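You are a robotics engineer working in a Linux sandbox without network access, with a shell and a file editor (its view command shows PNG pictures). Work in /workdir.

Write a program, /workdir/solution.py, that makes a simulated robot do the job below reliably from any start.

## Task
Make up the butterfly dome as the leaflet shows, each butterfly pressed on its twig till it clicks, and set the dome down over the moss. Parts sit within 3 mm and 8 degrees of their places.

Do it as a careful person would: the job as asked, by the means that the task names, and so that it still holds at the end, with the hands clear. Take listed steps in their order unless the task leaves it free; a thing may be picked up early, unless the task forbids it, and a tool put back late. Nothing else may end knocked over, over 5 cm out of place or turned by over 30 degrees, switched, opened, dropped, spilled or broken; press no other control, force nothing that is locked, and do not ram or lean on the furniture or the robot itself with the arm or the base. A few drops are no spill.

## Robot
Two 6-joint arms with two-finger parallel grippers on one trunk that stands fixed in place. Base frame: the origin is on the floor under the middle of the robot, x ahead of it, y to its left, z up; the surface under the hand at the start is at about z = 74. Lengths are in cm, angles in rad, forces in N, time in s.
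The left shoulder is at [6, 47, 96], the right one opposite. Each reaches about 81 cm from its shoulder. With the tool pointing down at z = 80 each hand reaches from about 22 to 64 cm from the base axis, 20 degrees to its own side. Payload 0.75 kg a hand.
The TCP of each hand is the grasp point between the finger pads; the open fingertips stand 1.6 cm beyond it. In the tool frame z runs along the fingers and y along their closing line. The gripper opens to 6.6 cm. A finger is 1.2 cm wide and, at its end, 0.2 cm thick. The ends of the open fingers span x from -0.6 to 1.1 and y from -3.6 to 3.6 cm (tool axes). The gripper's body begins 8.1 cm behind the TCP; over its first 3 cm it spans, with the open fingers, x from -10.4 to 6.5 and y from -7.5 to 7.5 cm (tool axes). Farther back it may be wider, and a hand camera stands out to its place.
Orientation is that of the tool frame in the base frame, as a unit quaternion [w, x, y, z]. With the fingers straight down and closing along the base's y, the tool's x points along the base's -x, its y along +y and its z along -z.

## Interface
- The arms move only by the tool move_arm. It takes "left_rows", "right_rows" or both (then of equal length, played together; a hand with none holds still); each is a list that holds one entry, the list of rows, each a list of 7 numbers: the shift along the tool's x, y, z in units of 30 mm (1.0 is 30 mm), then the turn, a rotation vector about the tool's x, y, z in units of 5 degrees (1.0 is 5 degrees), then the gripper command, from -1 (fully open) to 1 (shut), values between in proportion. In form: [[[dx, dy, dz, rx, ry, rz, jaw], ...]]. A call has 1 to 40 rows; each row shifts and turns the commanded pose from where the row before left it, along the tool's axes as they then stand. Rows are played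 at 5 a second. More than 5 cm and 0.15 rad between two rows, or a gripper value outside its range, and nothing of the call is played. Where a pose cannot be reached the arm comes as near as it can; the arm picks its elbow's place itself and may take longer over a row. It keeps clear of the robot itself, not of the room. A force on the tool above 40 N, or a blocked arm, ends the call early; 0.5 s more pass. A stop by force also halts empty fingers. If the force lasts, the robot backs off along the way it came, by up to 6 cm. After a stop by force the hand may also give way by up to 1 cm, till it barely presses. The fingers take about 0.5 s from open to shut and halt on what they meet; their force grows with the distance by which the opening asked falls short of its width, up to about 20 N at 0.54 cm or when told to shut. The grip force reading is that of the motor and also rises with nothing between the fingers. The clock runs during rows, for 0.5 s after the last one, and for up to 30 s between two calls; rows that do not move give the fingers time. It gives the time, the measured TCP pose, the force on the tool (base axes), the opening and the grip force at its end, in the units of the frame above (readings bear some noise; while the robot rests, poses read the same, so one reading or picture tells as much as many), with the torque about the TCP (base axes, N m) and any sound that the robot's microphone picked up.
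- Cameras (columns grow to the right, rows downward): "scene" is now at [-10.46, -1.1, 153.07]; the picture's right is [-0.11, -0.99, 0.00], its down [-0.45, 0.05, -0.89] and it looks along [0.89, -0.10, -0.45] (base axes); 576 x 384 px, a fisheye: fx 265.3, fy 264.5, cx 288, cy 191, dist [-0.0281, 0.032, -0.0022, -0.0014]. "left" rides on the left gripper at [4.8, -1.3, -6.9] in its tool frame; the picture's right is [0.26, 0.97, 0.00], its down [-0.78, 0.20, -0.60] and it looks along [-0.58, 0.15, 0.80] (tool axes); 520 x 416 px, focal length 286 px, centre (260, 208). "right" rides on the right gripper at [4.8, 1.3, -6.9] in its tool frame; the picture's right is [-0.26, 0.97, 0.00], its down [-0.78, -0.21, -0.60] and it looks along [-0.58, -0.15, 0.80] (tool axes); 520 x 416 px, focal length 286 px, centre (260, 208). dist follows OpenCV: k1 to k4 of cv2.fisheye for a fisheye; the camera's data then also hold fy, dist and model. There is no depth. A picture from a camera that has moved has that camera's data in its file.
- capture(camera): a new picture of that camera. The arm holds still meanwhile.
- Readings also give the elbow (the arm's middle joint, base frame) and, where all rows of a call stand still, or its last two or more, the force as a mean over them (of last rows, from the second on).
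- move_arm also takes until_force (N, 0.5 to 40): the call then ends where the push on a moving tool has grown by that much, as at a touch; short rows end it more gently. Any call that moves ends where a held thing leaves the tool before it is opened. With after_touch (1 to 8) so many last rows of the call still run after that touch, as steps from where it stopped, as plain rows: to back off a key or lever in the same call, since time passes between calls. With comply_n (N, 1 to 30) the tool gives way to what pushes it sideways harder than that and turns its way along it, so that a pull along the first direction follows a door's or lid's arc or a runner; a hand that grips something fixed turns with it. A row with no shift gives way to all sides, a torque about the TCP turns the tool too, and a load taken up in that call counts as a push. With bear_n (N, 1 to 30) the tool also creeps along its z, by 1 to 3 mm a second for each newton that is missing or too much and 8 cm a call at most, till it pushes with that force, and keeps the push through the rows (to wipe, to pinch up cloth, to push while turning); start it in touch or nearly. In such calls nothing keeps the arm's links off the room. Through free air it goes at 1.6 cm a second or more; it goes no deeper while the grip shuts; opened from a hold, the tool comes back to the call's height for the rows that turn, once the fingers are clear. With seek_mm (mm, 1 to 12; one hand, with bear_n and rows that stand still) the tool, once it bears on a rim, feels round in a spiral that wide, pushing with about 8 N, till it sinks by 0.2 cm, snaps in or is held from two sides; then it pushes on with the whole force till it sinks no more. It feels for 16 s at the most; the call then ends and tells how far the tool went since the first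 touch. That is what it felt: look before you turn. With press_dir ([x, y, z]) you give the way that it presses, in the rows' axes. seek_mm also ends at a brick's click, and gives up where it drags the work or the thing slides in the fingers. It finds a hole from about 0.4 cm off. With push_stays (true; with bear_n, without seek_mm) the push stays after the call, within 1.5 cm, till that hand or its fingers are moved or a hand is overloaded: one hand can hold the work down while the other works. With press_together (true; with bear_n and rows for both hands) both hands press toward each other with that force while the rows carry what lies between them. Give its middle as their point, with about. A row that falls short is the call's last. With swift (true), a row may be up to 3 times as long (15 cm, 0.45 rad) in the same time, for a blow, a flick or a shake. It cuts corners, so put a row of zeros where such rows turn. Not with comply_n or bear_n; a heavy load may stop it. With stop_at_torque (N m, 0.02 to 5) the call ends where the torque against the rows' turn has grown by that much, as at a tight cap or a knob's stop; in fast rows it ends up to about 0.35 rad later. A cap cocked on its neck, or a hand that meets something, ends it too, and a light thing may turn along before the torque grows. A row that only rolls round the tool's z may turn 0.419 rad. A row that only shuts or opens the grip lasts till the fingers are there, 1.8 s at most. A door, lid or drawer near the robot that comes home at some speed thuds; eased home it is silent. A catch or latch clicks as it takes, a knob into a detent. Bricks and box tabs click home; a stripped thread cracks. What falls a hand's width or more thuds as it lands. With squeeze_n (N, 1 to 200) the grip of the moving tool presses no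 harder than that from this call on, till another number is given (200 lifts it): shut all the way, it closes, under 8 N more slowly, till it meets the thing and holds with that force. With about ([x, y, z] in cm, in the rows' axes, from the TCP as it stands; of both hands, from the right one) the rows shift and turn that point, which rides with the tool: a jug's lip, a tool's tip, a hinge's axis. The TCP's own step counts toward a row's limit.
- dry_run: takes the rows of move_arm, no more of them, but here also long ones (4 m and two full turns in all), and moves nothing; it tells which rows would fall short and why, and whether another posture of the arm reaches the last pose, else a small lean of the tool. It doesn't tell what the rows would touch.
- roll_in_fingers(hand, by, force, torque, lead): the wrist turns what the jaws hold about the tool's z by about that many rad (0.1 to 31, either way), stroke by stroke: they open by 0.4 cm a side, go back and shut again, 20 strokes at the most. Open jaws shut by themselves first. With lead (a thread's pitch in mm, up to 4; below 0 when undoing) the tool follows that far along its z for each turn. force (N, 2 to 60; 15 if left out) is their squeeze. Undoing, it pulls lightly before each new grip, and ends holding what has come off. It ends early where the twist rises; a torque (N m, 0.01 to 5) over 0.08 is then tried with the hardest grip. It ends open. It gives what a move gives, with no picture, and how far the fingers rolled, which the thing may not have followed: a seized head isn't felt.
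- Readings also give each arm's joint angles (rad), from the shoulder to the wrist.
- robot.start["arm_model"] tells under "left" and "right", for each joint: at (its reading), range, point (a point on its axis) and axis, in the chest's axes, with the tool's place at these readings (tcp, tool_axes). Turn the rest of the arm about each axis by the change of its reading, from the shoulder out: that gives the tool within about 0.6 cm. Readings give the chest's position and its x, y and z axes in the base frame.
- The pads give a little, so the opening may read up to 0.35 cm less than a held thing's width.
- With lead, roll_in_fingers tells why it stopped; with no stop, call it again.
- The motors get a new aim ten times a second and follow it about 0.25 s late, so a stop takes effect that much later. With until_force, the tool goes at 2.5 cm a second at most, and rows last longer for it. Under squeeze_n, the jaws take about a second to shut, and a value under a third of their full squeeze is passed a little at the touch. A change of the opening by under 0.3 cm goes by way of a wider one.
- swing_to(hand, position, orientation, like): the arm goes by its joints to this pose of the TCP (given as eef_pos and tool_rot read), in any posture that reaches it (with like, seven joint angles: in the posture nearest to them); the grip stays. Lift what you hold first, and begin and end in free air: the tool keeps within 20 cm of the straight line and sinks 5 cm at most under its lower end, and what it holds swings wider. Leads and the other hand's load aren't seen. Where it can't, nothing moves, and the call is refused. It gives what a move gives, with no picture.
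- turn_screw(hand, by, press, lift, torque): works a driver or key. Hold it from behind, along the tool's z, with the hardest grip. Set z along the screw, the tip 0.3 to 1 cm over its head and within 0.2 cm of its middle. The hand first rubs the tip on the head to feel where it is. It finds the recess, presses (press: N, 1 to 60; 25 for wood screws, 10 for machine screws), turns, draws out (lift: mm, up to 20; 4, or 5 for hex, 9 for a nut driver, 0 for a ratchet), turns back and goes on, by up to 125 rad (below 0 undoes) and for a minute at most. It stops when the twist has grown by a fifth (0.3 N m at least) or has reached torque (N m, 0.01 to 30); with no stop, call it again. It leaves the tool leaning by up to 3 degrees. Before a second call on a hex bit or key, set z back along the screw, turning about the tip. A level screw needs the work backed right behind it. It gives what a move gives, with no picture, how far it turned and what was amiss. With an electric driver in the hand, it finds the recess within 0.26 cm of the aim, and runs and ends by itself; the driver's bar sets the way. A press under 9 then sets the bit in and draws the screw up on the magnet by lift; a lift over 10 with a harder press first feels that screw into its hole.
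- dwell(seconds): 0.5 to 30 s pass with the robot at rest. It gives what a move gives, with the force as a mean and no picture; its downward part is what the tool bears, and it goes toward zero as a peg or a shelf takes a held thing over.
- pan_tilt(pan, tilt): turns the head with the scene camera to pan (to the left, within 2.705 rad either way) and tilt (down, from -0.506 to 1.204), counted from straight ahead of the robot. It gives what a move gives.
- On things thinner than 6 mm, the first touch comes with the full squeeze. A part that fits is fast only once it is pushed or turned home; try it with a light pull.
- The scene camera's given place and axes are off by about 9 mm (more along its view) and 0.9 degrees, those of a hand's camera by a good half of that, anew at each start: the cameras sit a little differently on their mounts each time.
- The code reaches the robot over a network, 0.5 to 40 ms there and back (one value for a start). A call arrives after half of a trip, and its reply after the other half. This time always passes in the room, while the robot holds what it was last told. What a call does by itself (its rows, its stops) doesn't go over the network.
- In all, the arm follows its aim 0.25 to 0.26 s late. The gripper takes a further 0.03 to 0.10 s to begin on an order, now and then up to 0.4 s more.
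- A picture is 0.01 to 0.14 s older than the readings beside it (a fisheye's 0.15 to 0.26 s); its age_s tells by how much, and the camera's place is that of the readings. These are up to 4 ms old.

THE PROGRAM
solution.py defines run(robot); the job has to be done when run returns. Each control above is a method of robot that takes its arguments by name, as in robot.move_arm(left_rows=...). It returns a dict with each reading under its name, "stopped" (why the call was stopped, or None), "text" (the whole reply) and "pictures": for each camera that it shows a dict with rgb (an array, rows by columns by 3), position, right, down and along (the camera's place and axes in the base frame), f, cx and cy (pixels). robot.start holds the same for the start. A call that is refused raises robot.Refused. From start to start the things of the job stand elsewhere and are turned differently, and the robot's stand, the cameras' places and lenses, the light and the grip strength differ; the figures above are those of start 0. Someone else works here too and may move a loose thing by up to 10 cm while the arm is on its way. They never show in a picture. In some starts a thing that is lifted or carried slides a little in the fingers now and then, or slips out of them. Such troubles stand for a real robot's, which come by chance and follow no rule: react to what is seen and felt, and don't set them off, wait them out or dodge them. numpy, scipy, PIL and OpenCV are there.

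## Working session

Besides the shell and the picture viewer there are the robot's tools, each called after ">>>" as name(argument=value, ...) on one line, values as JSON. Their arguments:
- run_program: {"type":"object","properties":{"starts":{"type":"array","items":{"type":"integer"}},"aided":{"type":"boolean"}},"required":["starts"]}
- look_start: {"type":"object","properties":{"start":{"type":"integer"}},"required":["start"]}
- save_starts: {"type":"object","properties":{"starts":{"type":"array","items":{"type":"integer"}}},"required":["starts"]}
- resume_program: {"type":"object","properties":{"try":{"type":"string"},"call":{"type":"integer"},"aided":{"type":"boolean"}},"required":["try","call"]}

Start 0 reads:
time: 0.0
left_eef_pos: [36.12, 30.35, 105.12]
left_tool_rot: [-0.007, 0.0, 1.0, 0.002]
left_force: [1.3, -0.1, -0.8]
left_wrist_torque: [-0.01, -0.02, 0.0]
left_grip_width: 6.61
left_grasp_force: 0.0
left_joint angles: [0.504, -0.04, 0.0, 1.648, 0.002, 1.55, 0.503]
left_elbow: [10.0, 44.85, 126.16]
right_eef_pos: [34.58, -6.8, 102.72]
right_tool_rot: [-0.005, -0.003, 1.0, -0.007]
right_force: [-0.2, -0.4, 0.2]
right_wrist_torque: [0.03, 0.0, -0.01]
right_grip_width: 6.57
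right_grasp_force: 0.1
right_joint angles: [0.953, 0.513, 0.0, 0.942, 0.0, 1.705, 0.946]
right_elbow: [17.5, -30.99, 119.2]
chest position: [-0.0, -0.03, 96.0]
chest axes: [[1.0, 0.0, 0.0], [0.0, 1.0, 0.0], [0.0, 0.0, 1.0]]
head pan, tilt: [-0.106, 0.469]
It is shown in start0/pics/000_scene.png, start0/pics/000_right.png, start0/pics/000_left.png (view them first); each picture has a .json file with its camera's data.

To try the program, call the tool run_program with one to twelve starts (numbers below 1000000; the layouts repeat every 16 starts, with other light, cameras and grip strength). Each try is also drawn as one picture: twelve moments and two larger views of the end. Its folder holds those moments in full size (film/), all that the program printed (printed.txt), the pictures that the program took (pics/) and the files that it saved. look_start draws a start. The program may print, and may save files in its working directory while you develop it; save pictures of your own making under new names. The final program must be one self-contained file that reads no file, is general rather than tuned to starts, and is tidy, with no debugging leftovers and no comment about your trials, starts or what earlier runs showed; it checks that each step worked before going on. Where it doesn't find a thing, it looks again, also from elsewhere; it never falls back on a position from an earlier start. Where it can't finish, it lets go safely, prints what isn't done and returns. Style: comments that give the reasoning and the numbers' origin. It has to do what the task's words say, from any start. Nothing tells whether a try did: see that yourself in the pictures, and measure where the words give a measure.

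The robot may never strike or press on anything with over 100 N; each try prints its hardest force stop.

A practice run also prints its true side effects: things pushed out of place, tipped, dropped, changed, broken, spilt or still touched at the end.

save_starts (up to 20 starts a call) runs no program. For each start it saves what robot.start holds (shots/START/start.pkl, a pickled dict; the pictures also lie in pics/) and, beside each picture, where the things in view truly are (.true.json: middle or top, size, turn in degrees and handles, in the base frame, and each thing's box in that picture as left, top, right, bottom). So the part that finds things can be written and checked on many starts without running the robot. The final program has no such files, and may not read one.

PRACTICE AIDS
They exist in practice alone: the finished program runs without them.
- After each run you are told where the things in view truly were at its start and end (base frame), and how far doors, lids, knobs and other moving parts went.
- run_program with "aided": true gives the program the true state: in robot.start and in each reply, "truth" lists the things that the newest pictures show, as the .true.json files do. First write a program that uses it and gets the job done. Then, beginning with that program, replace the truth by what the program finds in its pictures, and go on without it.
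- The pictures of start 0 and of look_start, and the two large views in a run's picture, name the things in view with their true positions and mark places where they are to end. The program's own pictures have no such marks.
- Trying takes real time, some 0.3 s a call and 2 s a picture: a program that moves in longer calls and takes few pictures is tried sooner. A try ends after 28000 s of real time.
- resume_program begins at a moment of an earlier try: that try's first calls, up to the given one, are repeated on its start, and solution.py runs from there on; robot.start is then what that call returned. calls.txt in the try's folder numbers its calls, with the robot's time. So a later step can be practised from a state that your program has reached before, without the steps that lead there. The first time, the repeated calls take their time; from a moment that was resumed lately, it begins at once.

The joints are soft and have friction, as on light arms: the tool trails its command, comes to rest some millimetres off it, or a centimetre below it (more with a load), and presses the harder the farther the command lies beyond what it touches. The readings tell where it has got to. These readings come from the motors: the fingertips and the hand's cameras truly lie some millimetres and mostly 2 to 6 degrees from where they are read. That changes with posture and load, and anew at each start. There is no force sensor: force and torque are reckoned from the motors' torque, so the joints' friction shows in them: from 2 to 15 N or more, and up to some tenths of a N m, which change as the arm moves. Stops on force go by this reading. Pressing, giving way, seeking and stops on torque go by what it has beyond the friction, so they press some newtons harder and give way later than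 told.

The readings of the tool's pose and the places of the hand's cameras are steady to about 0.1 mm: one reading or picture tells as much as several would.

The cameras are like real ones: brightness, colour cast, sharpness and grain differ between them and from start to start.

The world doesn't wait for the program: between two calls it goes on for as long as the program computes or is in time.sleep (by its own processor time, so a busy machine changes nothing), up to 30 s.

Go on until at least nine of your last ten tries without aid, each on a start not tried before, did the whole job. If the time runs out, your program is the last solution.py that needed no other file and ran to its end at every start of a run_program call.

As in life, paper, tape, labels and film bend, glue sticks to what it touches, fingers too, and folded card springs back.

```bash
cd /workdir; ls -laR . | head -50; cat start0/pics/*.json; nproc; free -g; python3 -c "import cv2, scipy, numpy; print(cv2.__version__, scipy.__version__, numpy.__version__)"; pip list 2>/dev/null
```

```text
.:
total 16
drwxr-xr-x  4 agent agent 4096 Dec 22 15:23 .
drwxr-xr-x 22 root  root  4096 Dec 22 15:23 ..
drwxr-xr-x  2 agent agent 4096 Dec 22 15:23 pics
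drwxr-xr-x  3 agent agent 4096 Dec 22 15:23 start0

./pics:
total 8
drwxr-xr-x 2 agent agent 4096 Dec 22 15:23 .
drwxr-xr-x 4 agent agent 4096 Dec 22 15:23 ..

./start0:
total 12
drwxr-xr-x 3 agent agent 4096 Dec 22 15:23 .
drwxr-xr-x 4 agent agent 4096 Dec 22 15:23 ..
drwxr-xr-x 2 agent agent 4096 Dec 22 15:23 pics

./start0/pics:
total 900
drwxr-xr-x 2 agent agent   4096 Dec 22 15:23 .
drwxr-xr-x 3 agent agent   4096 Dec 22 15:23 ..
-rw-r--r-- 1 agent agent    194 Jan  1  1970 000_left.json
-rw-r--r-- 1 agent agent 298736 Jan  1  1970 000_left.png
-rw-r--r-- 1 agent agent    198 Jan  1  1970 000_right.json
-rw-r--r-- 1 agent agent 302145 Jan  1  1970 000_right.png
-rw-r--r-- 1 agent agent    273 Jan  1  1970 000_scene.json
-rw-r--r-- 1 agent agent 298148 Jan  1  1970 000_scene.png
{"position": [31.45, 28.99, 112.09], "right": [-0.2548, 0.967, 0.0097], "down": [0.7843, 0.2008, 0.587], "along": [0.5657, 0.1571, -0.8095], "f": 285.9, "cx": 260.0, "cy": 208.0, "age_s": 0.047}{"position": [29.87, -5.48, 109.75], "right": [0.2515, 0.9677, -0.0161], "down": [0.7833, -0.1938, 0.5907], "along": [0.5685, -0.1612, -0.8068], "f": 285.9, "cx": 260.0, "cy": 208.0, "age_s": 0.023}{"position": [-10.46, -1.1, 153.07], "right": [-0.1068, -0.9943, 0.0], "down": [-0.4504, 0.0484, -0.8915], "along": [0.8864, -0.0952, -0.453], "f": 265.3, "cx": 288.0, "cy": 191.0, "fy": 264.5, "dist": [-0.0281, 0.032, -0.0022, -0.0014], "model": "fisheye", "age_s": 0.212}2
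               total        used        free      shared  buff/cache   available
Mem:               3           0           3           0           0           3
Swap:              0           0           0
4.12.0 1.16.1 2.3.5
```

View /workdir/start0/pics/000_scene.png

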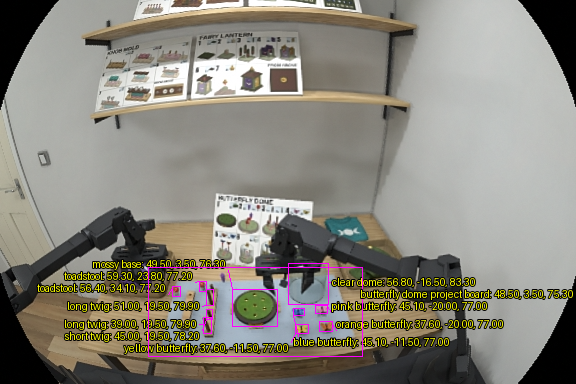

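View /workdir/start0/pics/000_right.png

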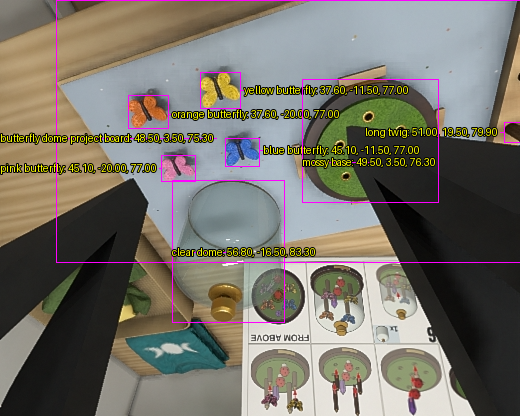

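View /workdir/start0/pics/000_left.png

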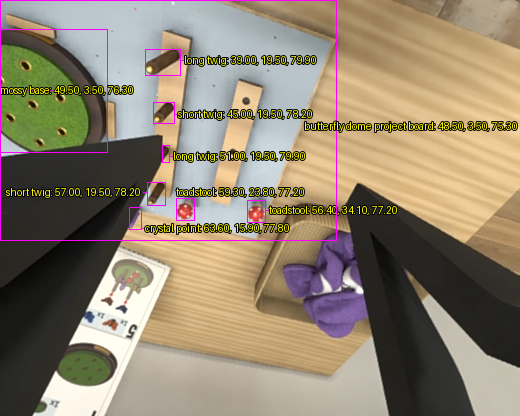

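>>> save_starts(starts=[0,1,2,3,4,5,6,7,8,9,10,11,12,13,14,15])

```text
shots/0: start.pkl, pics/000_scene.true.json, pics/000_right.true.json, pics/000_left.true.json
shots/1: start.pkl, pics/000_scene.true.json, pics/000_right.true.json, pics/000_left.true.json
shots/2: start.pkl, pics/000_scene.true.json, pics/000_right.true.json, pics/000_left.true.json
shots/3: start.pkl, pics/000_scene.true.json, pics/000_right.true.json, pics/000_left.true.json
shots/4: start.pkl, pics/000_scene.true.json, pics/000_right.true.json, pics/000_left.true.json
shots/5: start.pkl, pics/000_scene.true.json, pics/000_right.true.json, pics/000_left.true.json
shots/6: start.pkl, pics/000_scene.true.json, pics/000_right.true.json, pics/000_left.true.json
shots/7: start.pkl, pics/000_scene.true.json, pics/000_right.true.json, pics/000_left.true.json
shots/8: start.pkl, pics/000_scene.true.json, pics/000_right.true.json, pics/000_left.true.json
shots/9: start.pkl, pics/000_scene.true.json, pics/000_right.true.json, pics/000_left.true.json
shots/10: start.pkl, pics/000_scene.true.json, pics/000_right.true.json, pics/000_left.true.json
shots/11: start.pkl, pics/000_scene.true.json, pics/000_right.true.json, pics/000_left.true.json
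shots/12: start.pkl, pics/000_scene.true.json, pics/000_right.true.json, pics/000_left.true.json
shots/13: start.pkl, pics/000_scene.true.json, pics/000_right.true.json, pics/000_left.true.json
shots/14: start.pkl, pics/000_scene.true.json, pics/000_right.true.json, pics/000_left.true.json
shots/15: start.pkl, pics/000_scene.true.json, pics/000_right.true.json, pics/000_left.true.json
```

>>> look_start(start=1)

```text
time: 0.0
left_eef_pos: [36.79, 19.74, 100.15]
left_tool_rot: [-0.005, 0.002, 1.0, 0.005]
left_force: [0.4, 0.0, -0.1]
left_wrist_torque: [-0.04, 0.02, -0.02]
left_grip_width: 6.61
left_grasp_force: 0.0
left_joint angles: [0.724, 0.197, 0.0, 1.513, 0.0, 1.449, 0.721]
left_elbow: [14.84, 39.07, 124.07]
right_eef_pos: [34.13, -8.88, 104.19]
right_tool_rot: [-0.004, -0.003, 1.0, -0.007]
right_force: [-0.1, 0.0, 0.0]
right_wrist_torque: [0.0, 0.05, -0.02]
right_grip_width: 6.61
right_grasp_force: 0.1
right_joint angles: [0.935, 0.429, 0.0, 1.028, 0.0, 1.702, 0.93]
right_elbow: [16.81, -32.56, 121.01]
chest position: [-0.0, -0.01, 96.01]
chest axes: [[1.0, 0.0, 0.0], [0.0, 1.0, 0.0], [0.0, 0.0, 1.0]]
head pan, tilt: [-0.361, 0.49]
pictures: runs/002_start1/pics/000_scene.png, runs/002_start1/pics/000_right.png, runs/002_start1/pics/000_left.png
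```

```bash
cd /workdir; cat shots/0/pics/000_scene.true.json; echo; cat shots/0/pics/000_left.true.json; echo; python3 -c "
import pickle
d=pickle.load(open('shots/0/start.pkl','rb'))
for k,v in d.items():
    if k=='pictures':
        for c,p in v.items(): print(c,{a:(b if a!='rgb' else b.shape) for a,b in p.items()})
    else: print(k,repr(v))
"; ls shots/0/pics
```

```text
{"time_s": 0.0, "things": [{"name": "toadstool", "centre": [56.4, 34.1, 77.2], "size": [2.5, 2.5, 4.2], "yaw": 52.0, "tilt": 0, "foot_top_z": [75.1, 79.3], "box": [172, 286, 180, 296]}, {"name": "toadstool", "centre": [59.3, 23.8, 77.2], "size": [2.5, 2.5, 4.2], "yaw": 60.0, "tilt": 0, "foot_top_z": [75.1, 79.3], "box": [199, 281, 206, 291]}, {"name": "crystal point", "centre": [63.6, 15.9, 77.8], "size": [1.6, 1.9, 5.4], "yaw": -105.0, "tilt": 0, "foot_top_z": [75.1, 80.5]}, {"name": "long twig", "centre": [39.0, 19.5, 79.9], "size": [1.3, 1.3, 9.4], "yaw": -90.0, "tilt": 0, "foot_top_z": [75.2, 84.6], "box": [203, 317, 211, 333]}, {"name": "long twig", "centre": [51.0, 19.5, 79.9], "size": [1.3, 1.3, 9.4], "yaw": -90.0, "tilt": 0, "foot_top_z": [75.2, 84.6], "box": [206, 289, 213, 305]}, {"name": "short twig", "centre": [57.0, 19.5, 78.2], "size": [1.3, 1.3, 6.0], "yaw": -90.0, "tilt": 0, "foot_top_z": [75.2, 81.2]}, {"name": "short twig", "centre": [45.0, 19.5, 78.2], "size": [1.3, 1.3, 6.0], "yaw": -90.0, "tilt": 0, "foot_top_z": [75.2, 81.2], "box": [206, 309, 212, 319]}, {"name": "clear dome", "centre": [56.8, -16.5, 83.3], "size": [14.2, 14.2, 16.5], "yaw": -90.0, "tilt": 0, "foot_top_z": [75.1, 91.6], "box": [288, 263, 328, 304]}, {"name": "blue butterfly", "centre": [45.1, -11.5, 77.0], "size": [4.1, 2.9, 1.8], "yaw": -90.0, "tilt": 0, "foot_top_z": [76.1, 77.9], "box": [293, 308, 304, 315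]}, {"name": "orange butterfly", "centre": [37.6, -20.0, 77.0], "size": [4.1, 2.9, 1.8], "yaw": -90.0, "tilt": 0, "foot_top_z": [76.1, 77.9], "box": [319, 321, 332, 331]}, {"name": "yellow butterfly", "centre": [37.6, -11.5, 77.0], "size": [4.1, 2.9, 1.8], "yaw": -90.0, "tilt": 0, "foot_top_z": [76.1, 77.9], "box": [295, 324, 308, 333]}, {"name": "pink butterfly", "centre": [45.1, -20.0, 77.0], "size": [4.1, 2.9, 1.8], "yaw": -90.0, "tilt": 0, "foot_top_z": [76.1, 77.9], "box": [315, 305, 327, 313]}, {"name": "mossy base", "centre": [49.5, 3.5, 76.3], "size": [15.7, 15.7, 2.4], "yaw": -90.0, "tilt": 0, "foot_top_z": [75.1, 77.5], "box": [232, 289, 277, 326]}, {"name": "butterfly dome project board", "centre": [48.5, 3.5, 75.3], "size": [66.0, 32.0, 2.7], "yaw": -90.0, "tilt": 0, "foot_top_z": [74.0, 76.7], "box": [148, 267, 362, 356]}]}
{"time_s": 0.0, "things": [{"name": "toadstool", "centre": [56.4, 34.1, 77.2], "size": [2.5, 2.5, 4.2], "yaw": 52.0, "tilt": 0, "foot_top_z": [75.1, 79.3], "box": [247, 200, 265, 222]}, {"name": "toadstool", "centre": [59.3, 23.8, 77.2], "size": [2.5, 2.5, 4.2], "yaw": 60.0, "tilt": 0, "foot_top_z": [75.1, 79.3], "box": [176, 198, 194, 220]}, {"name": "crystal point", "centre": [63.6, 15.9, 77.8], "size": [1.6, 1.9, 5.4], "yaw": -105.0, "tilt": 0, "foot_top_z": [75.1, 80.5], "box": [129, 207, 141, 229]}, {"name": "long twig", "centre": [39.0, 19.5, 79.9], "size": [1.3, 1.3, 9.4], "yaw": -90.0, "tilt": 0, "foot_top_z": [75.2, 84.6], "box": [145, 49, 180, 75]}, {"name": "long twig", "centre": [51.0, 19.5, 79.9], "size": [1.3, 1.3, 9.4], "yaw": -90.0, "tilt": 0, "foot_top_z": [75.2, 84.6], "box": [162, 145, 169, 162]}, {"name": "short twig", "centre": [57.0, 19.5, 78.2], "size": [1.3, 1.3, 6.0], "yaw": -90.0, "tilt": 0, "foot_top_z": [75.2,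 81.2], "box": [147, 182, 165, 205]}, {"name": "short twig", "centre": [45.0, 19.5, 78.2], "size": [1.3, 1.3, 6.0], "yaw": -90.0, "tilt": 0, "foot_top_z": [75.2, 81.2], "box": [153, 102, 174, 123]}, {"name": "clear dome", "centre": [56.8, -16.5, 83.3], "size": [14.2, 14.2, 16.5], "yaw": -90.0, "tilt": 0, "foot_top_z": [75.1, 91.6]}, {"name": "blue butterfly", "centre": [45.1, -11.5, 77.0], "size": [4.1, 2.9, 1.8], "yaw": -90.0, "tilt": 0, "foot_top_z": [76.1, 77.9]}, {"name": "orange butterfly", "centre": [37.6, -20.0, 77.0], "size": [4.1, 2.9, 1.8], "yaw": -90.0, "tilt": 0, "foot_top_z": [76.1, 77.9]}, {"name": "yellow butterfly", "centre": [37.6, -11.5, 77.0], "size": [4.1, 2.9, 1.8], "yaw": -90.0, "tilt": 0, "foot_top_z": [76.1, 77.9]}, {"name": "pink butterfly", "centre": [45.1, -20.0, 77.0], "size": [4.1, 2.9, 1.8], "yaw": -90.0, "tilt": 0, "foot_top_z": [76.1, 77.9]}, {"name": "mossy base", "centre": [49.5, 3.5, 76.3], "size": [15.7, 15.7, 2.4], "yaw": -90.0, "tilt": 0, "foot_top_z": [75.1, 77.5], "box": [0, 29, 107, 152]}, {"name": "butterfly dome project board", "centre": [48.5, 3.5, 75.3], "size": [66.0, 32.0, 2.7], "yaw": -90.0, "tilt": 0, "foot_top_z": [74.0, 76.7], "box": [0, 0, 336, 240]}]}
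stopped None
text 'time: 0.0\nleft_eef_pos: [36.12, 30.35, 105.12]\nleft_tool_rot: [-0.007, 0.0, 1.0, 0.002]\nleft_force: [1.3, -0.1, -0.8]\nleft_wrist_torque: [-0.01, -0.02, 0.0]\nleft_grip_width: 6.61\nleft_grasp_force: 0.0\nleft_joint angles: [0.504, -0.04, 0.0, 1.648, 0.002, 1.55, 0.503]\nleft_elbow: [10.0, 44.85, 126.16]\nright_eef_pos: [34.58, -6.8, 102.72]\nright_tool_rot: [-0.005, -0.003, 1.0, -0.007]\nright_force: [-0.2, -0.4, 0.2]\nright_wrist_torque: [0.03, 0.0, -0.01]\nright_grip_width: 6.57\nright_grasp_force: 0.1\nright_joint angles: [0.953, 0.513, 0.0, 0.942, 0.0, 1.705, 0.946]\nright_elbow: [17.5, -30.99, 119.2]\nchest position: [-0.0, -0.03, 96.0]\nchest axes: [[1.0, 0.0, 0.0], [0.0, 1.0, 0.0], [0.0, 0.0, 1.0]]\nhead pan, tilt: [-0.106, 0.469]'
time 0.0
left_eef_pos [36.12, 30.35, 105.12]
left_tool_rot [-0.007, 0.0, 1.0, 0.002]
left_force [1.3, -0.1, -0.8]
left_wrist_torque [-0.01, -0.02, 0.0]
left_grip_width 6.61
left_grasp_force 0.0
left_joint angles [0.504, -0.04, 0.0, 1.648, 0.002, 1.55, 0.503]
left_elbow [10.0, 44.85, 126.16]
right_eef_pos [34.58, -6.8, 102.72]
right_tool_rot [-0.005, -0.003, 1.0, -0.007]
right_force [-0.2, -0.4, 0.2]
right_wrist_torque [0.03, 0.0, -0.01]
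right_grip_width 6.57
right_grasp_force 0.1
right_joint angles [0.953, 0.513, 0.0, 0.942, 0.0, 1.705, 0.946]
right_elbow [17.5, -30.99, 119.2]
chest position [-0.0, -0.03, 96.0]
chest axes [[1.0, 0.0, 0.0], [0.0, 1.0, 0.0], [0.0, 0.0, 1.0]]
head pan, tilt [-0.106, 0.469]
scene {'position': array([-10.46,  -1.1 , 153.07]), 'right': array([-0.1068, -0.9943,  0.    ]), 'down': array([-0.4504,  0.0484, -0.8915]), 'along': array([ 0.8864, -0.0952, -0.453 ]), 'f': 265.3, 'cx': 288.0, 'cy': 191.0, 'fy': 264.5, 'dist': array([-0.0281,  0.032 , -0.0022, -0.0014]), 'model': 'fisheye', 'age_s': 0.212, 'rgb': (384, 576, 3)}
right {'position': array([ 29.87,  -5.48, 109.75]), 'right': array([ 0.2515,  0.9677, -0.0161]), 'down': array([ 0.7833, -0.1938,  0.5907]), 'along': array([ 0.5685, -0.1612, -0.8068]), 'f': 285.9, 'cx': 260.0, 'cy': 208.0, 'age_s': 0.023, 'rgb': (416, 520, 3)}
left {'position': array([ 31.45,  28.99, 112.09]), 'right': array([-0.2548,  0.967 ,  0.0097]), 'down': array([0.7843, 0.2008, 0.587 ]), 'along': array([ 0.5657,  0.1571, -0.8095]), 'f': 285.9, 'cx': 260.0, 'cy': 208.0, 'age_s': 0.047, 'rgb': (416, 520, 3)}
arm_model {'left': {'at': [0.5044, -0.04049, 0.0, 1.64794, 0.00175, 1.54933, 0.503], 'range': [[-3.05433, 3.05433], [-1.81514, 1.22173], [0.0, 0.0], [0.03491, 3.10669], [-3.05433, 3.05433], [-1.8326, 2.19911], [-3.05433, 3.05433]], 'point': [[6.0, 47.0, -4.8], [6.0, 47.0, 0.0], [6.0, 47.0, 0.0], [10.15, 44.71, 30.22], [27.65, 35.05, 29.48], [36.39, 30.22, 29.11], [36.25, 30.28, 18.64]], 'axis': [[0.0, 0.0, -1.0], [0.4833, 0.8755, 0.0], [0.0, 0.0, 0.0], [0.4833, 0.8755, 0.0], [-0.8749, 0.4829, 0.0368], [0.4832, 0.8755, -0.0017], [0.0142, -0.0059, 0.9999]], 'slides': [False, False, False, False, False, False, False], 'tcp': [36.12, 30.34, 9.14], 'tool_axes':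 [[-0.9999, 0.0006, 0.0134], [0.0006, 1.0, 0.0059], [-0.0134, 0.0059, -0.9999]]}, 'right': {'at': [0.9526, 0.51225, 0.0, 0.94248, 0.0007, 1.70484, 0.94684], 'range': [[-3.05433, 3.05433], [-1.81514, 1.22173], [0.0, 0.0], [0.03491, 3.10669], [-3.05433, 3.05433], [-1.8326, 2.19911], [-3.05433, 3.05433]], 'point': [[6.0, -47.0, -4.81], [6.0, -47.0, 0.0], [6.0, -47.0, 0.0], [17.53, -30.79, 23.23], [29.05, -14.6, 25.54], [34.8, -6.5, 26.7], [34.69, -6.65, 16.23]], 'axis': [[0.0, 0.0, 1.0], [-0.8149, 0.5796, 0.0], [0.0, 0.0, 0.0], [-0.8149, 0.5796, 0.0], [0.5757, 0.8094, 0.1157], [-0.8149, 0.5795, 0.0007], [-0.011, -0.0143, -0.9998]], 'slides': [False, False, False, False, False, False, False], 'tcp': [34.59, -6.79, 6.73], 'tool_axes': [[-0.9999, -0.005, 0.0103], [-0.0051, 0.9999, -0.0142], [-0.0102, -0.0143, -0.9998]]}}
000_left.json
000_left.png
000_left.true.json
000_right.json
000_right.png
000_right.true.json
000_scene.json
000_scene.png
000_scene.true.json
```

```bash
cd /workdir; mkdir -p tmp; python3 -c "
import cv2, numpy as np
for cam in ['scene','left','right']:
  for g in range(4):
    ims=[cv2.imread(f'shots/{i}/pics/000_{cam}.png') for i in range(4*g,4*g+4)]
    m=np.vstack([np.hstack(ims[:2]),np.hstack(ims[2:])])
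    m=cv2.resize(m,None,fx=1.5,fy=1.5,interpolation=cv2.INTER_CUBIC)
    cv2.imwrite(f'tmp/{cam}_{g}.png',m)
"
```

```text
(no output)
```

View /workdir/tmp/scene_0.png

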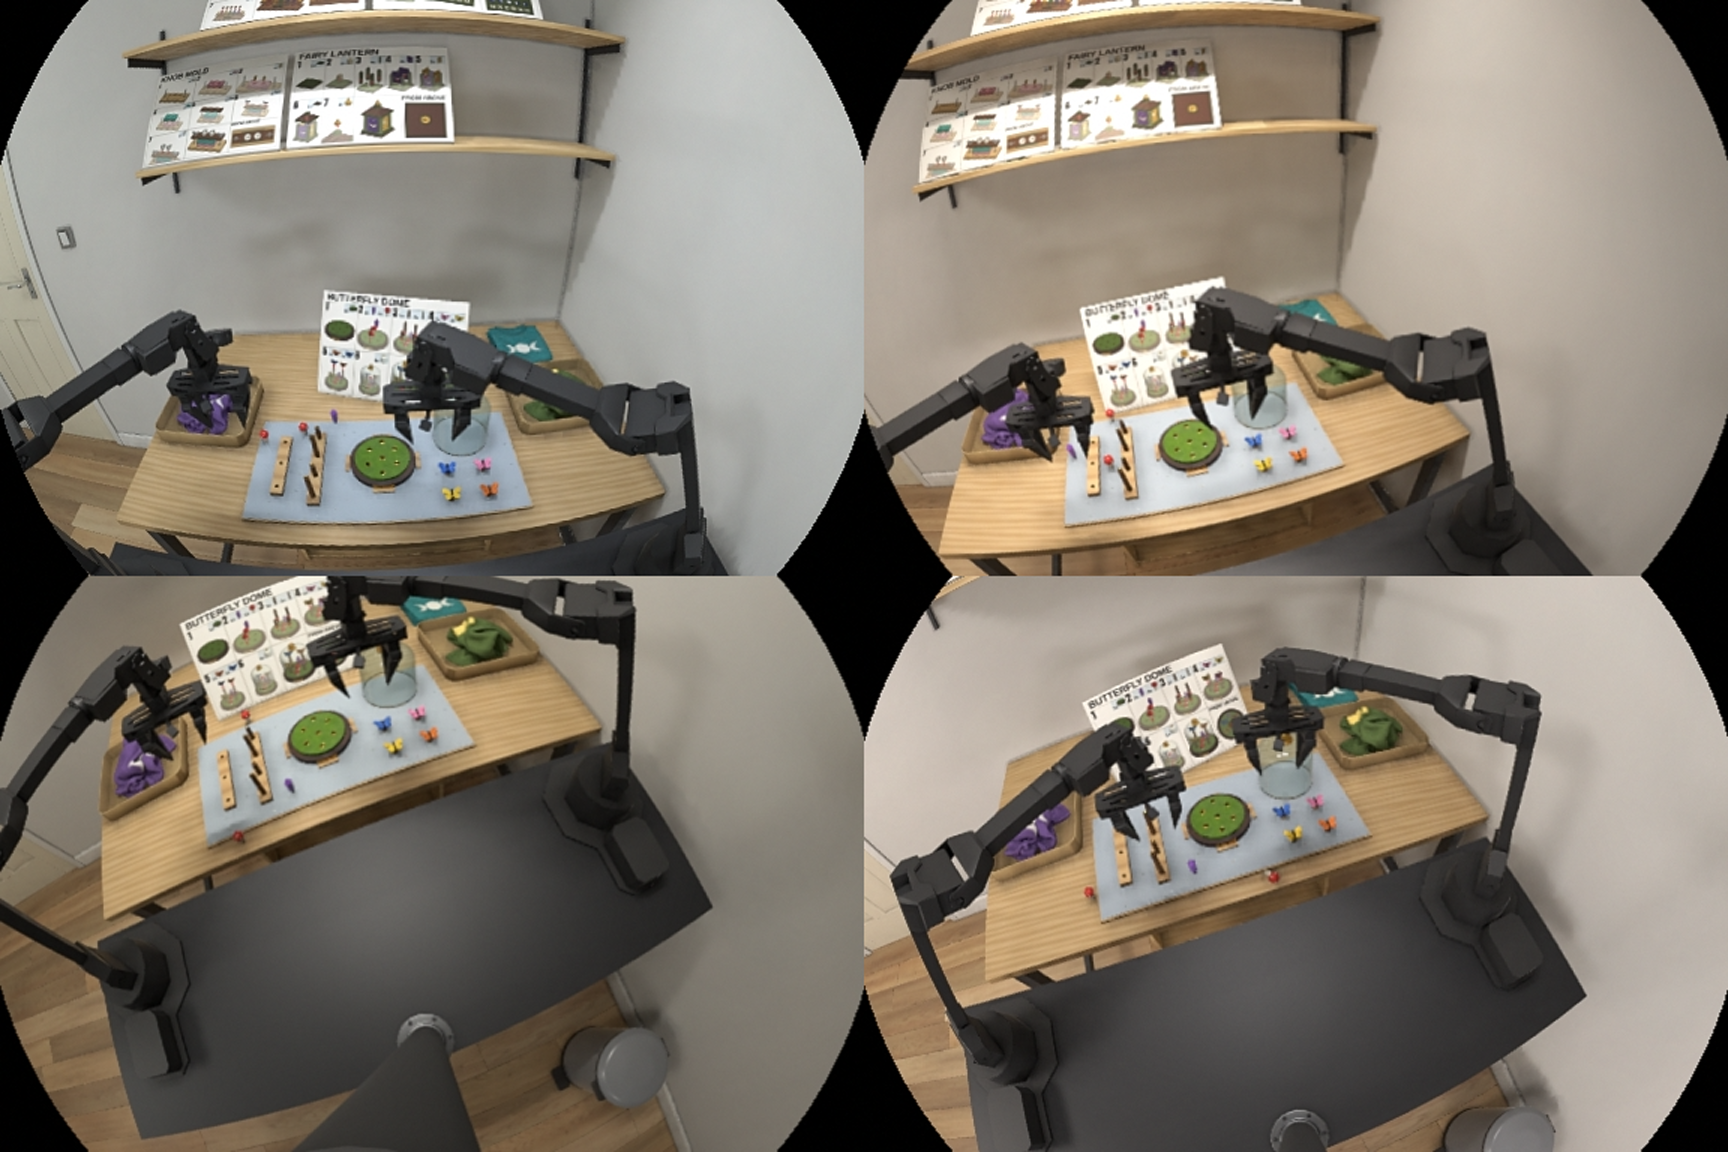

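```bash
cd /workdir; cat > tmp/truth.py <<'E'
import json,pickle,sys
def truth(i):
    T={}
    for c in ['scene','left','right']:
        for t in json.load(open(f'shots/{i}/pics/000_{c}.true.json'))['things']:
            T[(t['name'],tuple(t['centre']))]=t
    return list(T.values())
if __name__=='__main__':
  for i in range(16):
    d=pickle.load(open(f'shots/{i}/start.pkl','rb'))
    print('==',i,d['left_eef_pos'],d['right_eef_pos'],d['head pan, tilt'],d['chest position'],d['pictures']['left']['f'],d['pictures']['right']['f'])
    s=''
    for t in truth(i):
        s+=f"{t['name'].split()[0][:5]}{t['centre']}y{t['yaw']:.0f}{'T%d'%t['tilt'] if t['tilt'] else ''} "
    print(s)
E
python3 tmp/truth.py
```

```text
== 0 [36.12, 30.35, 105.12] [34.58, -6.8, 102.72] [-0.106, 0.469] [-0.0, -0.03, 96.0] 285.9 285.9
toads[56.4, 34.1, 77.2]y52 toads[59.3, 23.8, 77.2]y60 cryst[63.6, 15.9, 77.8]y-105 long[39.0, 19.5, 79.9]y-90 long[51.0, 19.5, 79.9]y-90 short[57.0, 19.5, 78.2]y-90 short[45.0, 19.5, 78.2]y-90 clear[56.8, -16.5, 83.3]y-90 blue[45.1, -11.5, 77.0]y-90 orang[37.6, -20.0, 77.0]y-90 yello[37.6, -11.5, 77.0]y-90 pink[45.1, -20.0, 77.0]y-90 mossy[49.5, 3.5, 76.3]y-90 butte[48.5, 3.5, 75.3]y-90 
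== 1 [36.79, 19.74, 100.15] [34.13, -8.88, 104.19] [-0.361, 0.49] [-0.0, -0.01, 96.01] 285.9 285.9
toads[52.3, 18.8, 77.2]y102 toads[68.3, 18.2, 77.2]y164 cryst[57.3, 28.8, 77.8]y151 long[44.0, 14.5, 79.9]y-90 long[56.0, 14.5, 79.9]y-90 short[62.0, 14.5, 78.2]y-90 short[50.0, 14.5, 78.2]y-90 clear[61.8, -21.5, 83.3]y-90 blue[50.1, -16.5, 77.0]y-90 orang[42.6, -25.0, 77.0]y-90 yello[42.6, -16.5, 77.0]y-90 pink[50.1, -25.0, 77.0]y-90 mossy[54.5, -1.5, 76.3]y-90 butte[53.5, -1.5, 75.3]y-90 
== 2 [36.26, 20.71, 101.99] [33.33, -11.47, 101.98] [-0.401, 1.201] [-0.01, 0.01, 95.99] 285.9 285.9
toads[66.1, 15.3, 76.1]y-103 toads[30.5, 22.3, 76.1]y33 cryst[37.2, 8.1, 77.8]y-48 long[39.0, 14.5, 79.9]y-90 long[51.0, 14.5, 79.9]y-90 short[57.0, 14.5, 78.2]y-90 short[45.0, 14.5, 78.2]y-90 clear[58.1, -22.4, 83.3]y-116 blue[45.1, -16.5, 77.0]y-90 orang[37.6, -25.0, 77.0]y-90 yello[37.6, -16.5, 77.0]y-90 pink[45.1, -25.0, 77.0]y-90 mossy[49.5, -1.5, 76.3]y-90 butte[48.5, -1.5, 75.3]y-90 
== 3 [34.68, 6.2, 96.58] [37.3, -18.61, 100.55] [-0.367, 1.004] [-0.0, -0.01, 96.0] 285.9 285.9
toads[30.5, -13.4, 75.1]y113T77 toads[39.8, 27.6, 76.1]y-59 cryst[37.1, 2.3, 77.8]y-92 long[39.0, 9.5, 79.9]y-90 long[51.0, 9.5, 79.9]y-90 short[57.0, 9.5, 78.2]y-90 short[45.0, 9.5, 78.2]y-90 clear[56.8, -26.5, 83.3]y-90 blue[45.1, -21.5, 77.0]y-90 orang[37.6, -30.0, 77.0]y-90 yello[37.6, -21.5, 77.0]y-90 pink[45.1, -30.0, 77.0]y-90 mossy[49.5, -6.5, 76.3]y-90 butte[48.5, -6.5, 75.3]y-90 
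== 4 [35.69, 21.74, 101.04] [27.79, -7.68, 106.78] [0.309, 0.906] [0.01, 0.02, 96.01] 285.9 285.9
toads[33.6, 2.7, 77.2]y100 toads[39.6, 35.6, 77.2]y-45 cryst[50.7, 35.8, 77.8]y-52 long[39.0, 19.5, 79.9]y-90 long[51.0, 19.5, 79.9]y-90 short[57.0, 19.5, 78.2]y-90 short[45.0, 19.5, 78.2]y-90 clear[56.8, -16.5, 83.3]y-90 blue[45.1, -11.5, 77.0]y-90 orang[37.6, -20.0, 77.0]y-90 yello[37.6, -11.5, 77.0]y-90 pink[45.1, -20.0, 77.0]y-90 mossy[49.5, 3.5, 76.3]y-90 butte[48.5, 3.5, 75.3]y-90 
== 5 [40.5, 30.46, 107.32] [34.7, -6.17, 96.52] [0.384, 0.86] [-0.01, -0.0, 96.01] 285.9 285.9
toads[43.4, 23.2, 77.2]y-21 toads[51.8, 36.0, 77.2]y-9 long[39.0, 19.5, 79.9]y-90 long[51.0, 19.5, 79.9]y-90 short[45.0, 19.5, 78.2]y-90 clear[56.8, -16.5, 83.3]y-90 blue[45.1, -11.5, 77.0]y-90 orang[37.6, -20.0, 77.0]y-90 yello[37.6, -11.5, 77.0]y-90 pink[45.1, -20.0, 77.0]y-90 mossy[49.5, 3.5, 76.3]y-90 butte[48.5, 3.5, 75.3]y-90 
== 6 [37.26, 31.71, 106.82] [34.22, -8.48, 103.59] [-0.213, 0.993] [-0.01, 0.01, 96.01] 285.9 285.9
toads[30.0, 16.2, 77.2]y-171 toads[55.7, 11.0, 77.2]y102 cryst[55.3, 26.1, 77.8]y179 long[34.0, 19.5, 79.9]y-90 long[46.0, 19.5, 79.9]y-90 short[40.0, 19.5, 78.2]y-90 clear[51.8, -16.5, 83.3]y-90 blue[40.1, -11.5, 77.0]y-90 orang[32.6, -20.0, 77.0]y-90 yello[32.6, -11.5, 77.0]y-90 pink[40.1, -20.0, 77.0]y-90 mossy[44.5, 3.5, 76.3]y-90 butte[43.5, 3.5, 75.3]y-90 
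== 7 [32.36, 14.11, 103.6] [33.08, -12.14, 103.35] [-0.328, 1.201] [-0.01, -0.01, 96.01] 285.9 285.9
toads[28.1, 14.1, 77.2]y-157 toads[60.3, 11.0, 76.1]y-72 cryst[25.6, 11.6, 74.8]y37T87 long[34.0, 14.5, 79.9]y-90 long[46.0, 14.5, 79.9]y-90 short[52.0, 14.5, 78.2]y-90 short[40.0, 14.5, 78.2]y-90 clear[51.8, -21.5, 83.3]y-90 blue[40.1, -16.5, 77.0]y-90 orang[32.6, -25.0, 77.0]y-90 yello[32.6, -16.5, 77.0]y-90 pink[40.1, -25.0, 77.0]y-90 mossy[44.5, -1.5, 76.3]y-90 butte[43.5, -1.5, 75.3]y-90 
== 8 [31.39, 16.17, 103.69] [33.12, -12.05, 101.89] [-0.279, 0.986] [-0.01, -0.01, 96.01] 285.9 285.9
toads[54.1, 18.5, 77.2]y-19 toads[31.2, 19.3, 77.2]y-179 long[29.0, 14.5, 79.9]y-90 long[41.0, 14.5, 79.9]y-90 short[47.0, 14.5, 78.2]y-90 short[35.0, 14.5, 78.2]y-90 clear[46.8, -21.5, 83.3]y-90 blue[35.1, -16.5, 77.0]y-90 orang[27.6, -25.0, 77.0]y-90 yello[27.6, -16.5, 77.0]y-90 pink[35.1, -25.0, 77.0]y-90 mossy[39.5, -1.5, 76.3]y-90 butte[38.5, -1.5, 75.3]y-90 butte[70.1, 8.7, 87.3]y-86 
== 9 [43.74, 37.21, 102.41] [34.91, -4.61, 96.51] [0.33, 1.201] [-0.01, 0.01, 96.01] 285.9 285.9Traceback (most recent call last):
  File "/workdir/tmp/truth.py", line 14, in <module>
    s+=f"{t['name'].split()[0][:5]}{t['centre']}y{t['yaw']:.0f}{'T%d'%t['tilt'] if t['tilt'] else ''} "
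                                                  ~^^^^^^^
KeyError: 'yaw'
```

```bash
cd /workdir; cat > tmp/truth.py <<'E'
import json,pickle,sys
def truth(i):
    T={}
    for c in ['scene','left','right']:
        for t in json.load(open(f'shots/{i}/pics/000_{c}.true.json'))['things']:
            T[(t['name'],tuple(t.get('centre',[])))]=t
    return list(T.values())
if __name__=='__main__':
  for i in range(16):
    d=pickle.load(open(f'shots/{i}/start.pkl','rb'))
    s=f'{i}: '
    T=truth(i)
    for t in T:
        n=t['name']
        if n in('toadstool','crystal point','clear dome','mossy base'):
            s+=f"{t['name'].split()[0][:5]}{t['centre']}y{t['yaw']:.0f}{'T%d'%t['tilt'] if t['tilt'] else ''} "
        elif 'twig' in n or n.endswith('butterfly') or 'project board' in n:
            if t['yaw']!=-90 or t['tilt']: s+=str(t)
        else: s+='\n   '+str(t)+'\n   '
    print(s)
E
python3 tmp/truth.py
```

```text
0: toads[56.4, 34.1, 77.2]y52 toads[59.3, 23.8, 77.2]y60 cryst[63.6, 15.9, 77.8]y-105 clear[56.8, -16.5, 83.3]y-90 mossy[49.5, 3.5, 76.3]y-90 
1: toads[52.3, 18.8, 77.2]y102 toads[68.3, 18.2, 77.2]y164 cryst[57.3, 28.8, 77.8]y151 clear[61.8, -21.5, 83.3]y-90 mossy[54.5, -1.5, 76.3]y-90 
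2: toads[66.1, 15.3, 76.1]y-103 toads[30.5, 22.3, 76.1]y33 cryst[37.2, 8.1, 77.8]y-48 clear[58.1, -22.4, 83.3]y-116 mossy[49.5, -1.5, 76.3]y-90 
3: toads[30.5, -13.4, 75.1]y113T77 toads[39.8, 27.6, 76.1]y-59 cryst[37.1, 2.3, 77.8]y-92 clear[56.8, -26.5, 83.3]y-90 mossy[49.5, -6.5, 76.3]y-90 
4: toads[33.6, 2.7, 77.2]y100 toads[39.6, 35.6, 77.2]y-45 cryst[50.7, 35.8, 77.8]y-52 clear[56.8, -16.5, 83.3]y-90 mossy[49.5, 3.5, 76.3]y-90 
5: toads[43.4, 23.2, 77.2]y-21 toads[51.8, 36.0, 77.2]y-9 clear[56.8, -16.5, 83.3]y-90 mossy[49.5, 3.5, 76.3]y-90 
6: toads[30.0, 16.2, 77.2]y-171 toads[55.7, 11.0, 77.2]y102 cryst[55.3, 26.1, 77.8]y179 clear[51.8, -16.5, 83.3]y-90 mossy[44.5, 3.5, 76.3]y-90 
7: toads[28.1, 14.1, 77.2]y-157 toads[60.3, 11.0, 76.1]y-72 cryst[25.6, 11.6, 74.8]y37T87 clear[51.8, -21.5, 83.3]y-90 mossy[44.5, -1.5, 76.3]y-90 
8: toads[54.1, 18.5, 77.2]y-19 toads[31.2, 19.3, 77.2]y-179 clear[46.8, -21.5, 83.3]y-90 mossy[39.5, -1.5, 76.3]y-90 
   {'name': 'butterfly dome leaflet', 'centre': [70.1, 8.7, 87.3], 'size': [42.0, 19.3, 26.5], 'yaw': -86.0, 'tilt': 0, 'foot_top_z': [74.0, 100.5], 'box': [306, 233, 511, 416]}
   
9: toads[30.5, 32.5, 77.2]y-141 toads[26.8, 24.0, 76.1]y44 cryst[51.7, 33.0, 77.8]y-55 clear[51.8, -16.5, 83.3]y-90 mossy[44.5, 3.5, 76.3]y-90 
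   {'name': 'purple t-shirt', 'centre': [62.5, 54.4, 77.5], 'corners': [[51.9, 51.5, 75.0], [64.5, 43.0, 75.7], [71.5, 54.0, 77.0], [58.4, 65.0, 74.6]], 'top_z': 84.0, 'own_corners': [[66.8, 54.4, 74.5], [62.5, 56.0, 74.5], [57.6, 62.4, 74.5], [63.6, 43.8, 74.7]], 'lies_open': 0.2, 'neck': [57.5, 51.9, 74.5]}
   
   {'name': 'shirt basket', 'centre': [62.0, 54.0, 76.5], 'size': [29.0, 25.0, 5.0], 'yaw': -90.0, 'tilt': 0, 'foot_top_z': [74.0, 79.0]}
   
10: toads[65.3, 21.1, 76.1]y63 toads[30.3, 1.9, 76.1]y49 cryst[55.3, 10.8, 77.8]y-51 clear[56.8, -21.5, 83.3]y-90 mossy[49.5, -1.5, 76.3]y-90 
11: toads[61.3, 4.8, 77.2]y159 toads[60.2, -4.3, 77.2]y73 cryst[29.5, -11.3, 76.7]y49 clear[56.8, -31.5, 83.3]y-90 mossy[49.5, -11.5, 76.3]y-90 
12: toads[36.5, 22.3, 77.2]y-17 toads[63.8, -0.3, 77.2]y-42 cryst[45.9, 9.0, 77.8]y-71 clear[59.4, -26.4, 83.3]y95 mossy[49.5, -1.5, 76.3]y-90 
13: toads[44.2, 33.8, 75.3]y175T94 toads[57.5, -7.8, 77.2]y-95 cryst[55.4, 16.5, 77.8]y-146 clear[54.4, -25.9, 83.3]y-94 mossy[44.5, -1.5, 76.3]y-90 
   {'name': 'butterfly dome leaflet', 'centre': [74.2, 6.3, 87.3], 'size': [42.0, 19.3, 26.5], 'yaw': -88.0, 'tilt': 0, 'foot_top_z': [74.0, 100.5], 'box': [261, 233, 485, 416]}
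   
14: toads[45.4, 26.7, 77.2]y16 toads[33.1, 4.0, 77.2]y-129 cryst[56.2, 30.8, 77.8]y161 clear[56.8, -21.5, 83.3]y-90 mossy[49.5, -1.5, 76.3]y-90 
15: toads[44.6, 17.1, 77.2]y12 toads[44.6, -3.8, 77.2]y-128 cryst[61.9, 19.3, 77.8]y178 clear[66.8, -21.5, 83.3]y-90 mossy[59.5, -1.5, 76.3]y-90 
```

View /workdir/tmp/right_0.png

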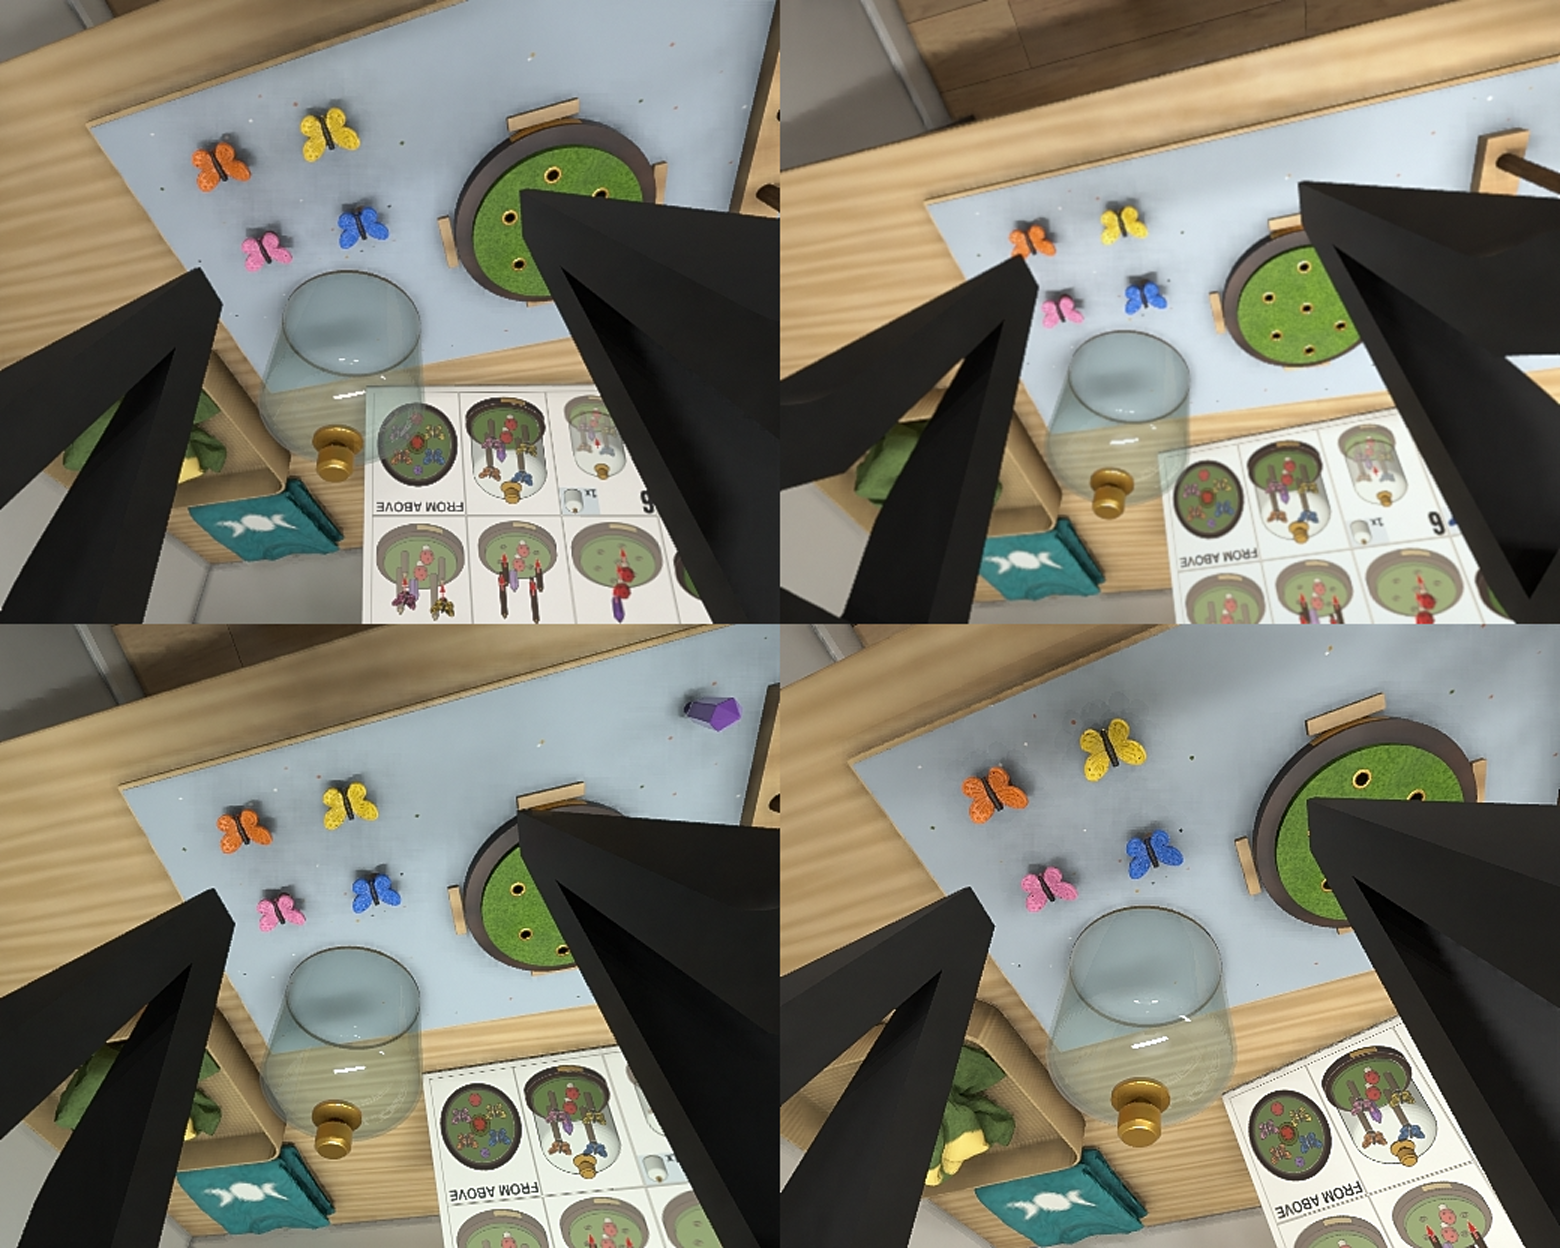

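```bash
cd /workdir; mkdir -p dev; cat > dev/lib0.py <<'E'
import numpy as np, cv2, pickle, json
from scipy.spatial.transform import Rotation as Rot
np.set_printoptions(precision=2, suppress=True, linewidth=200)
DOWN = np.diag([-1., 1., -1.])
def quat(q): return Rot.from_quat([q[1], q[2], q[3], q[0]]).as_matrix()
def rv(v): return Rot.from_rotvec(v).as_matrix()
def ori(yaw=0, pitch=0, roll=0):
    # pitch>0: fingers point forward
    return rv([0,0,np.radians(yaw)]) @ rv([0,-np.radians(pitch),0]) @ DOWN @ rv([0,0,np.radians(roll)])
class Arm:
    def __init__(s, robot, side):
        s.robot=robot; s.side=side; s.take(robot.start); s.cp=s.p.copy(); s.cR=s.R.copy(); s.jaw=-1
    def take(s, r):
        s.r=r; s.p=np.array(r[s.side+'_eef_pos']); s.R=quat(r[s.side+'_tool_rot']); s.q=np.array(r[s.side+'_joint angles']); s.f=np.array(r[s.side+'_force']); s.w=r[s.side+'_grip_width']
    def rows(s,p,R,step=2.5,turn=0.12,jaw=None):
        d=np.array(p)-s.cp; w=Rot.from_matrix(s.cR.T@R).as_rotvec()
        n=max(1,int(np.ceil(max(np.linalg.norm(d)/step,np.linalg.norm(w)/turn))))
        out=[]; Rk=s.cR
        for k in range(n):
            out.append(list(Rk.T@d/n/3)+list(np.degrees(w/n)/5)+[s.jaw]); Rk=Rk@rv(w/n)
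        return [[float(x) for x in r] for r in out]
    def go(s,p,R=None,step=2.5,turn=0.12,hold=0,**kw):
        R=s.cR if R is None else R
        rows=s.rows(p,R,step,turn)+[[0,0,0,0,0,0,s.jaw]]*hold
        for i in range(0,len(rows),40):
            r=s.robot.move_arm(**{s.side+'_rows':[rows[i:i+40]]},**kw); s.take(r)
            if r['stopped']: print('STOPPED',r['stopped']); break
        s.cp=np.array(p,float); s.cR=R
        print(s.side,'go',s.cp,'err',s.p-s.cp,'rot',np.degrees(Rot.from_matrix(s.R@s.cR.T).as_rotvec()),'f',s.f,'q',s.q,'t',r['time'],'pics',list(r['pictures']))
        return r
LOG=[]
def snap(robot,cam,tag=''):
    r=robot.capture(camera=cam); r=dict(r); r['tag']=tag; r['cam']=cam; LOG.append(r); return r
def dump(): pickle.dump(LOG,open('log.pkl','wb'))
E
cat > dev/e1.py <<'E'
def run(robot):
    L=Arm(robot,'left'); R=Arm(robot,'right')
    r=R.go([30,-35,108],ori(0)); print(r['text']); print(r.keys())
    r=robot.pan_tilt(pan=0,tilt=0.9); print(r['text'])
    r=snap(robot,'scene'); print(r['text'])
    print([t for t in r['truth'] if 'leaf' in t['name']])
    L.go([48,15,104],ori(-15,10)); snap(robot,'left')
    L.go([62,23,101],ori(-10,15)); snap(robot,'left')
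    L.go([62,13,101],ori(-10,15)); snap(robot,'left')
    L.go([62,3,101],ori(-10,15)); snap(robot,'left')
    L.go([60,3,92],ori(-10,15)); snap(robot,'left')
    L.go([60,13,92],ori(-10,15)); snap(robot,'left')
    L.go([60,23,92],ori(-10,15)); r=snap(robot,'left')
    print([t for t in r['truth'] if 'leaf' in t['name']])
    L.go([49.5,3.5,92],ori(-30,0)); snap(robot,'left')
    L.go([49.5,3.5,84],ori(-30,0)); snap(robot,'left')
    L.go([49.5,3.5,92],ori(-30,0)); 
    L.go([38,19.5,92],ori(-30,0)); 
    L.go([38,19.5,87],ori(-30,0)); snap(robot,'left')
    L.go([38,19.5,92],ori(-30,0)); 
    L.go([53,34,92],ori(-30,0)); 
    L.go([53,34,80],ori(-30,20)); snap(robot,'left')
    R.go([37.6,-16,85],ori(0,0)); snap(robot,'right')
    R.go([37.6,-20,81],ori(0,0)); snap(robot,'right')
    R.go([33,-20,81],ori(0,35)); snap(robot,'right')
    dump()
E
cat dev/lib0.py dev/e1.py > solution.py
```

```text
(no output)
```

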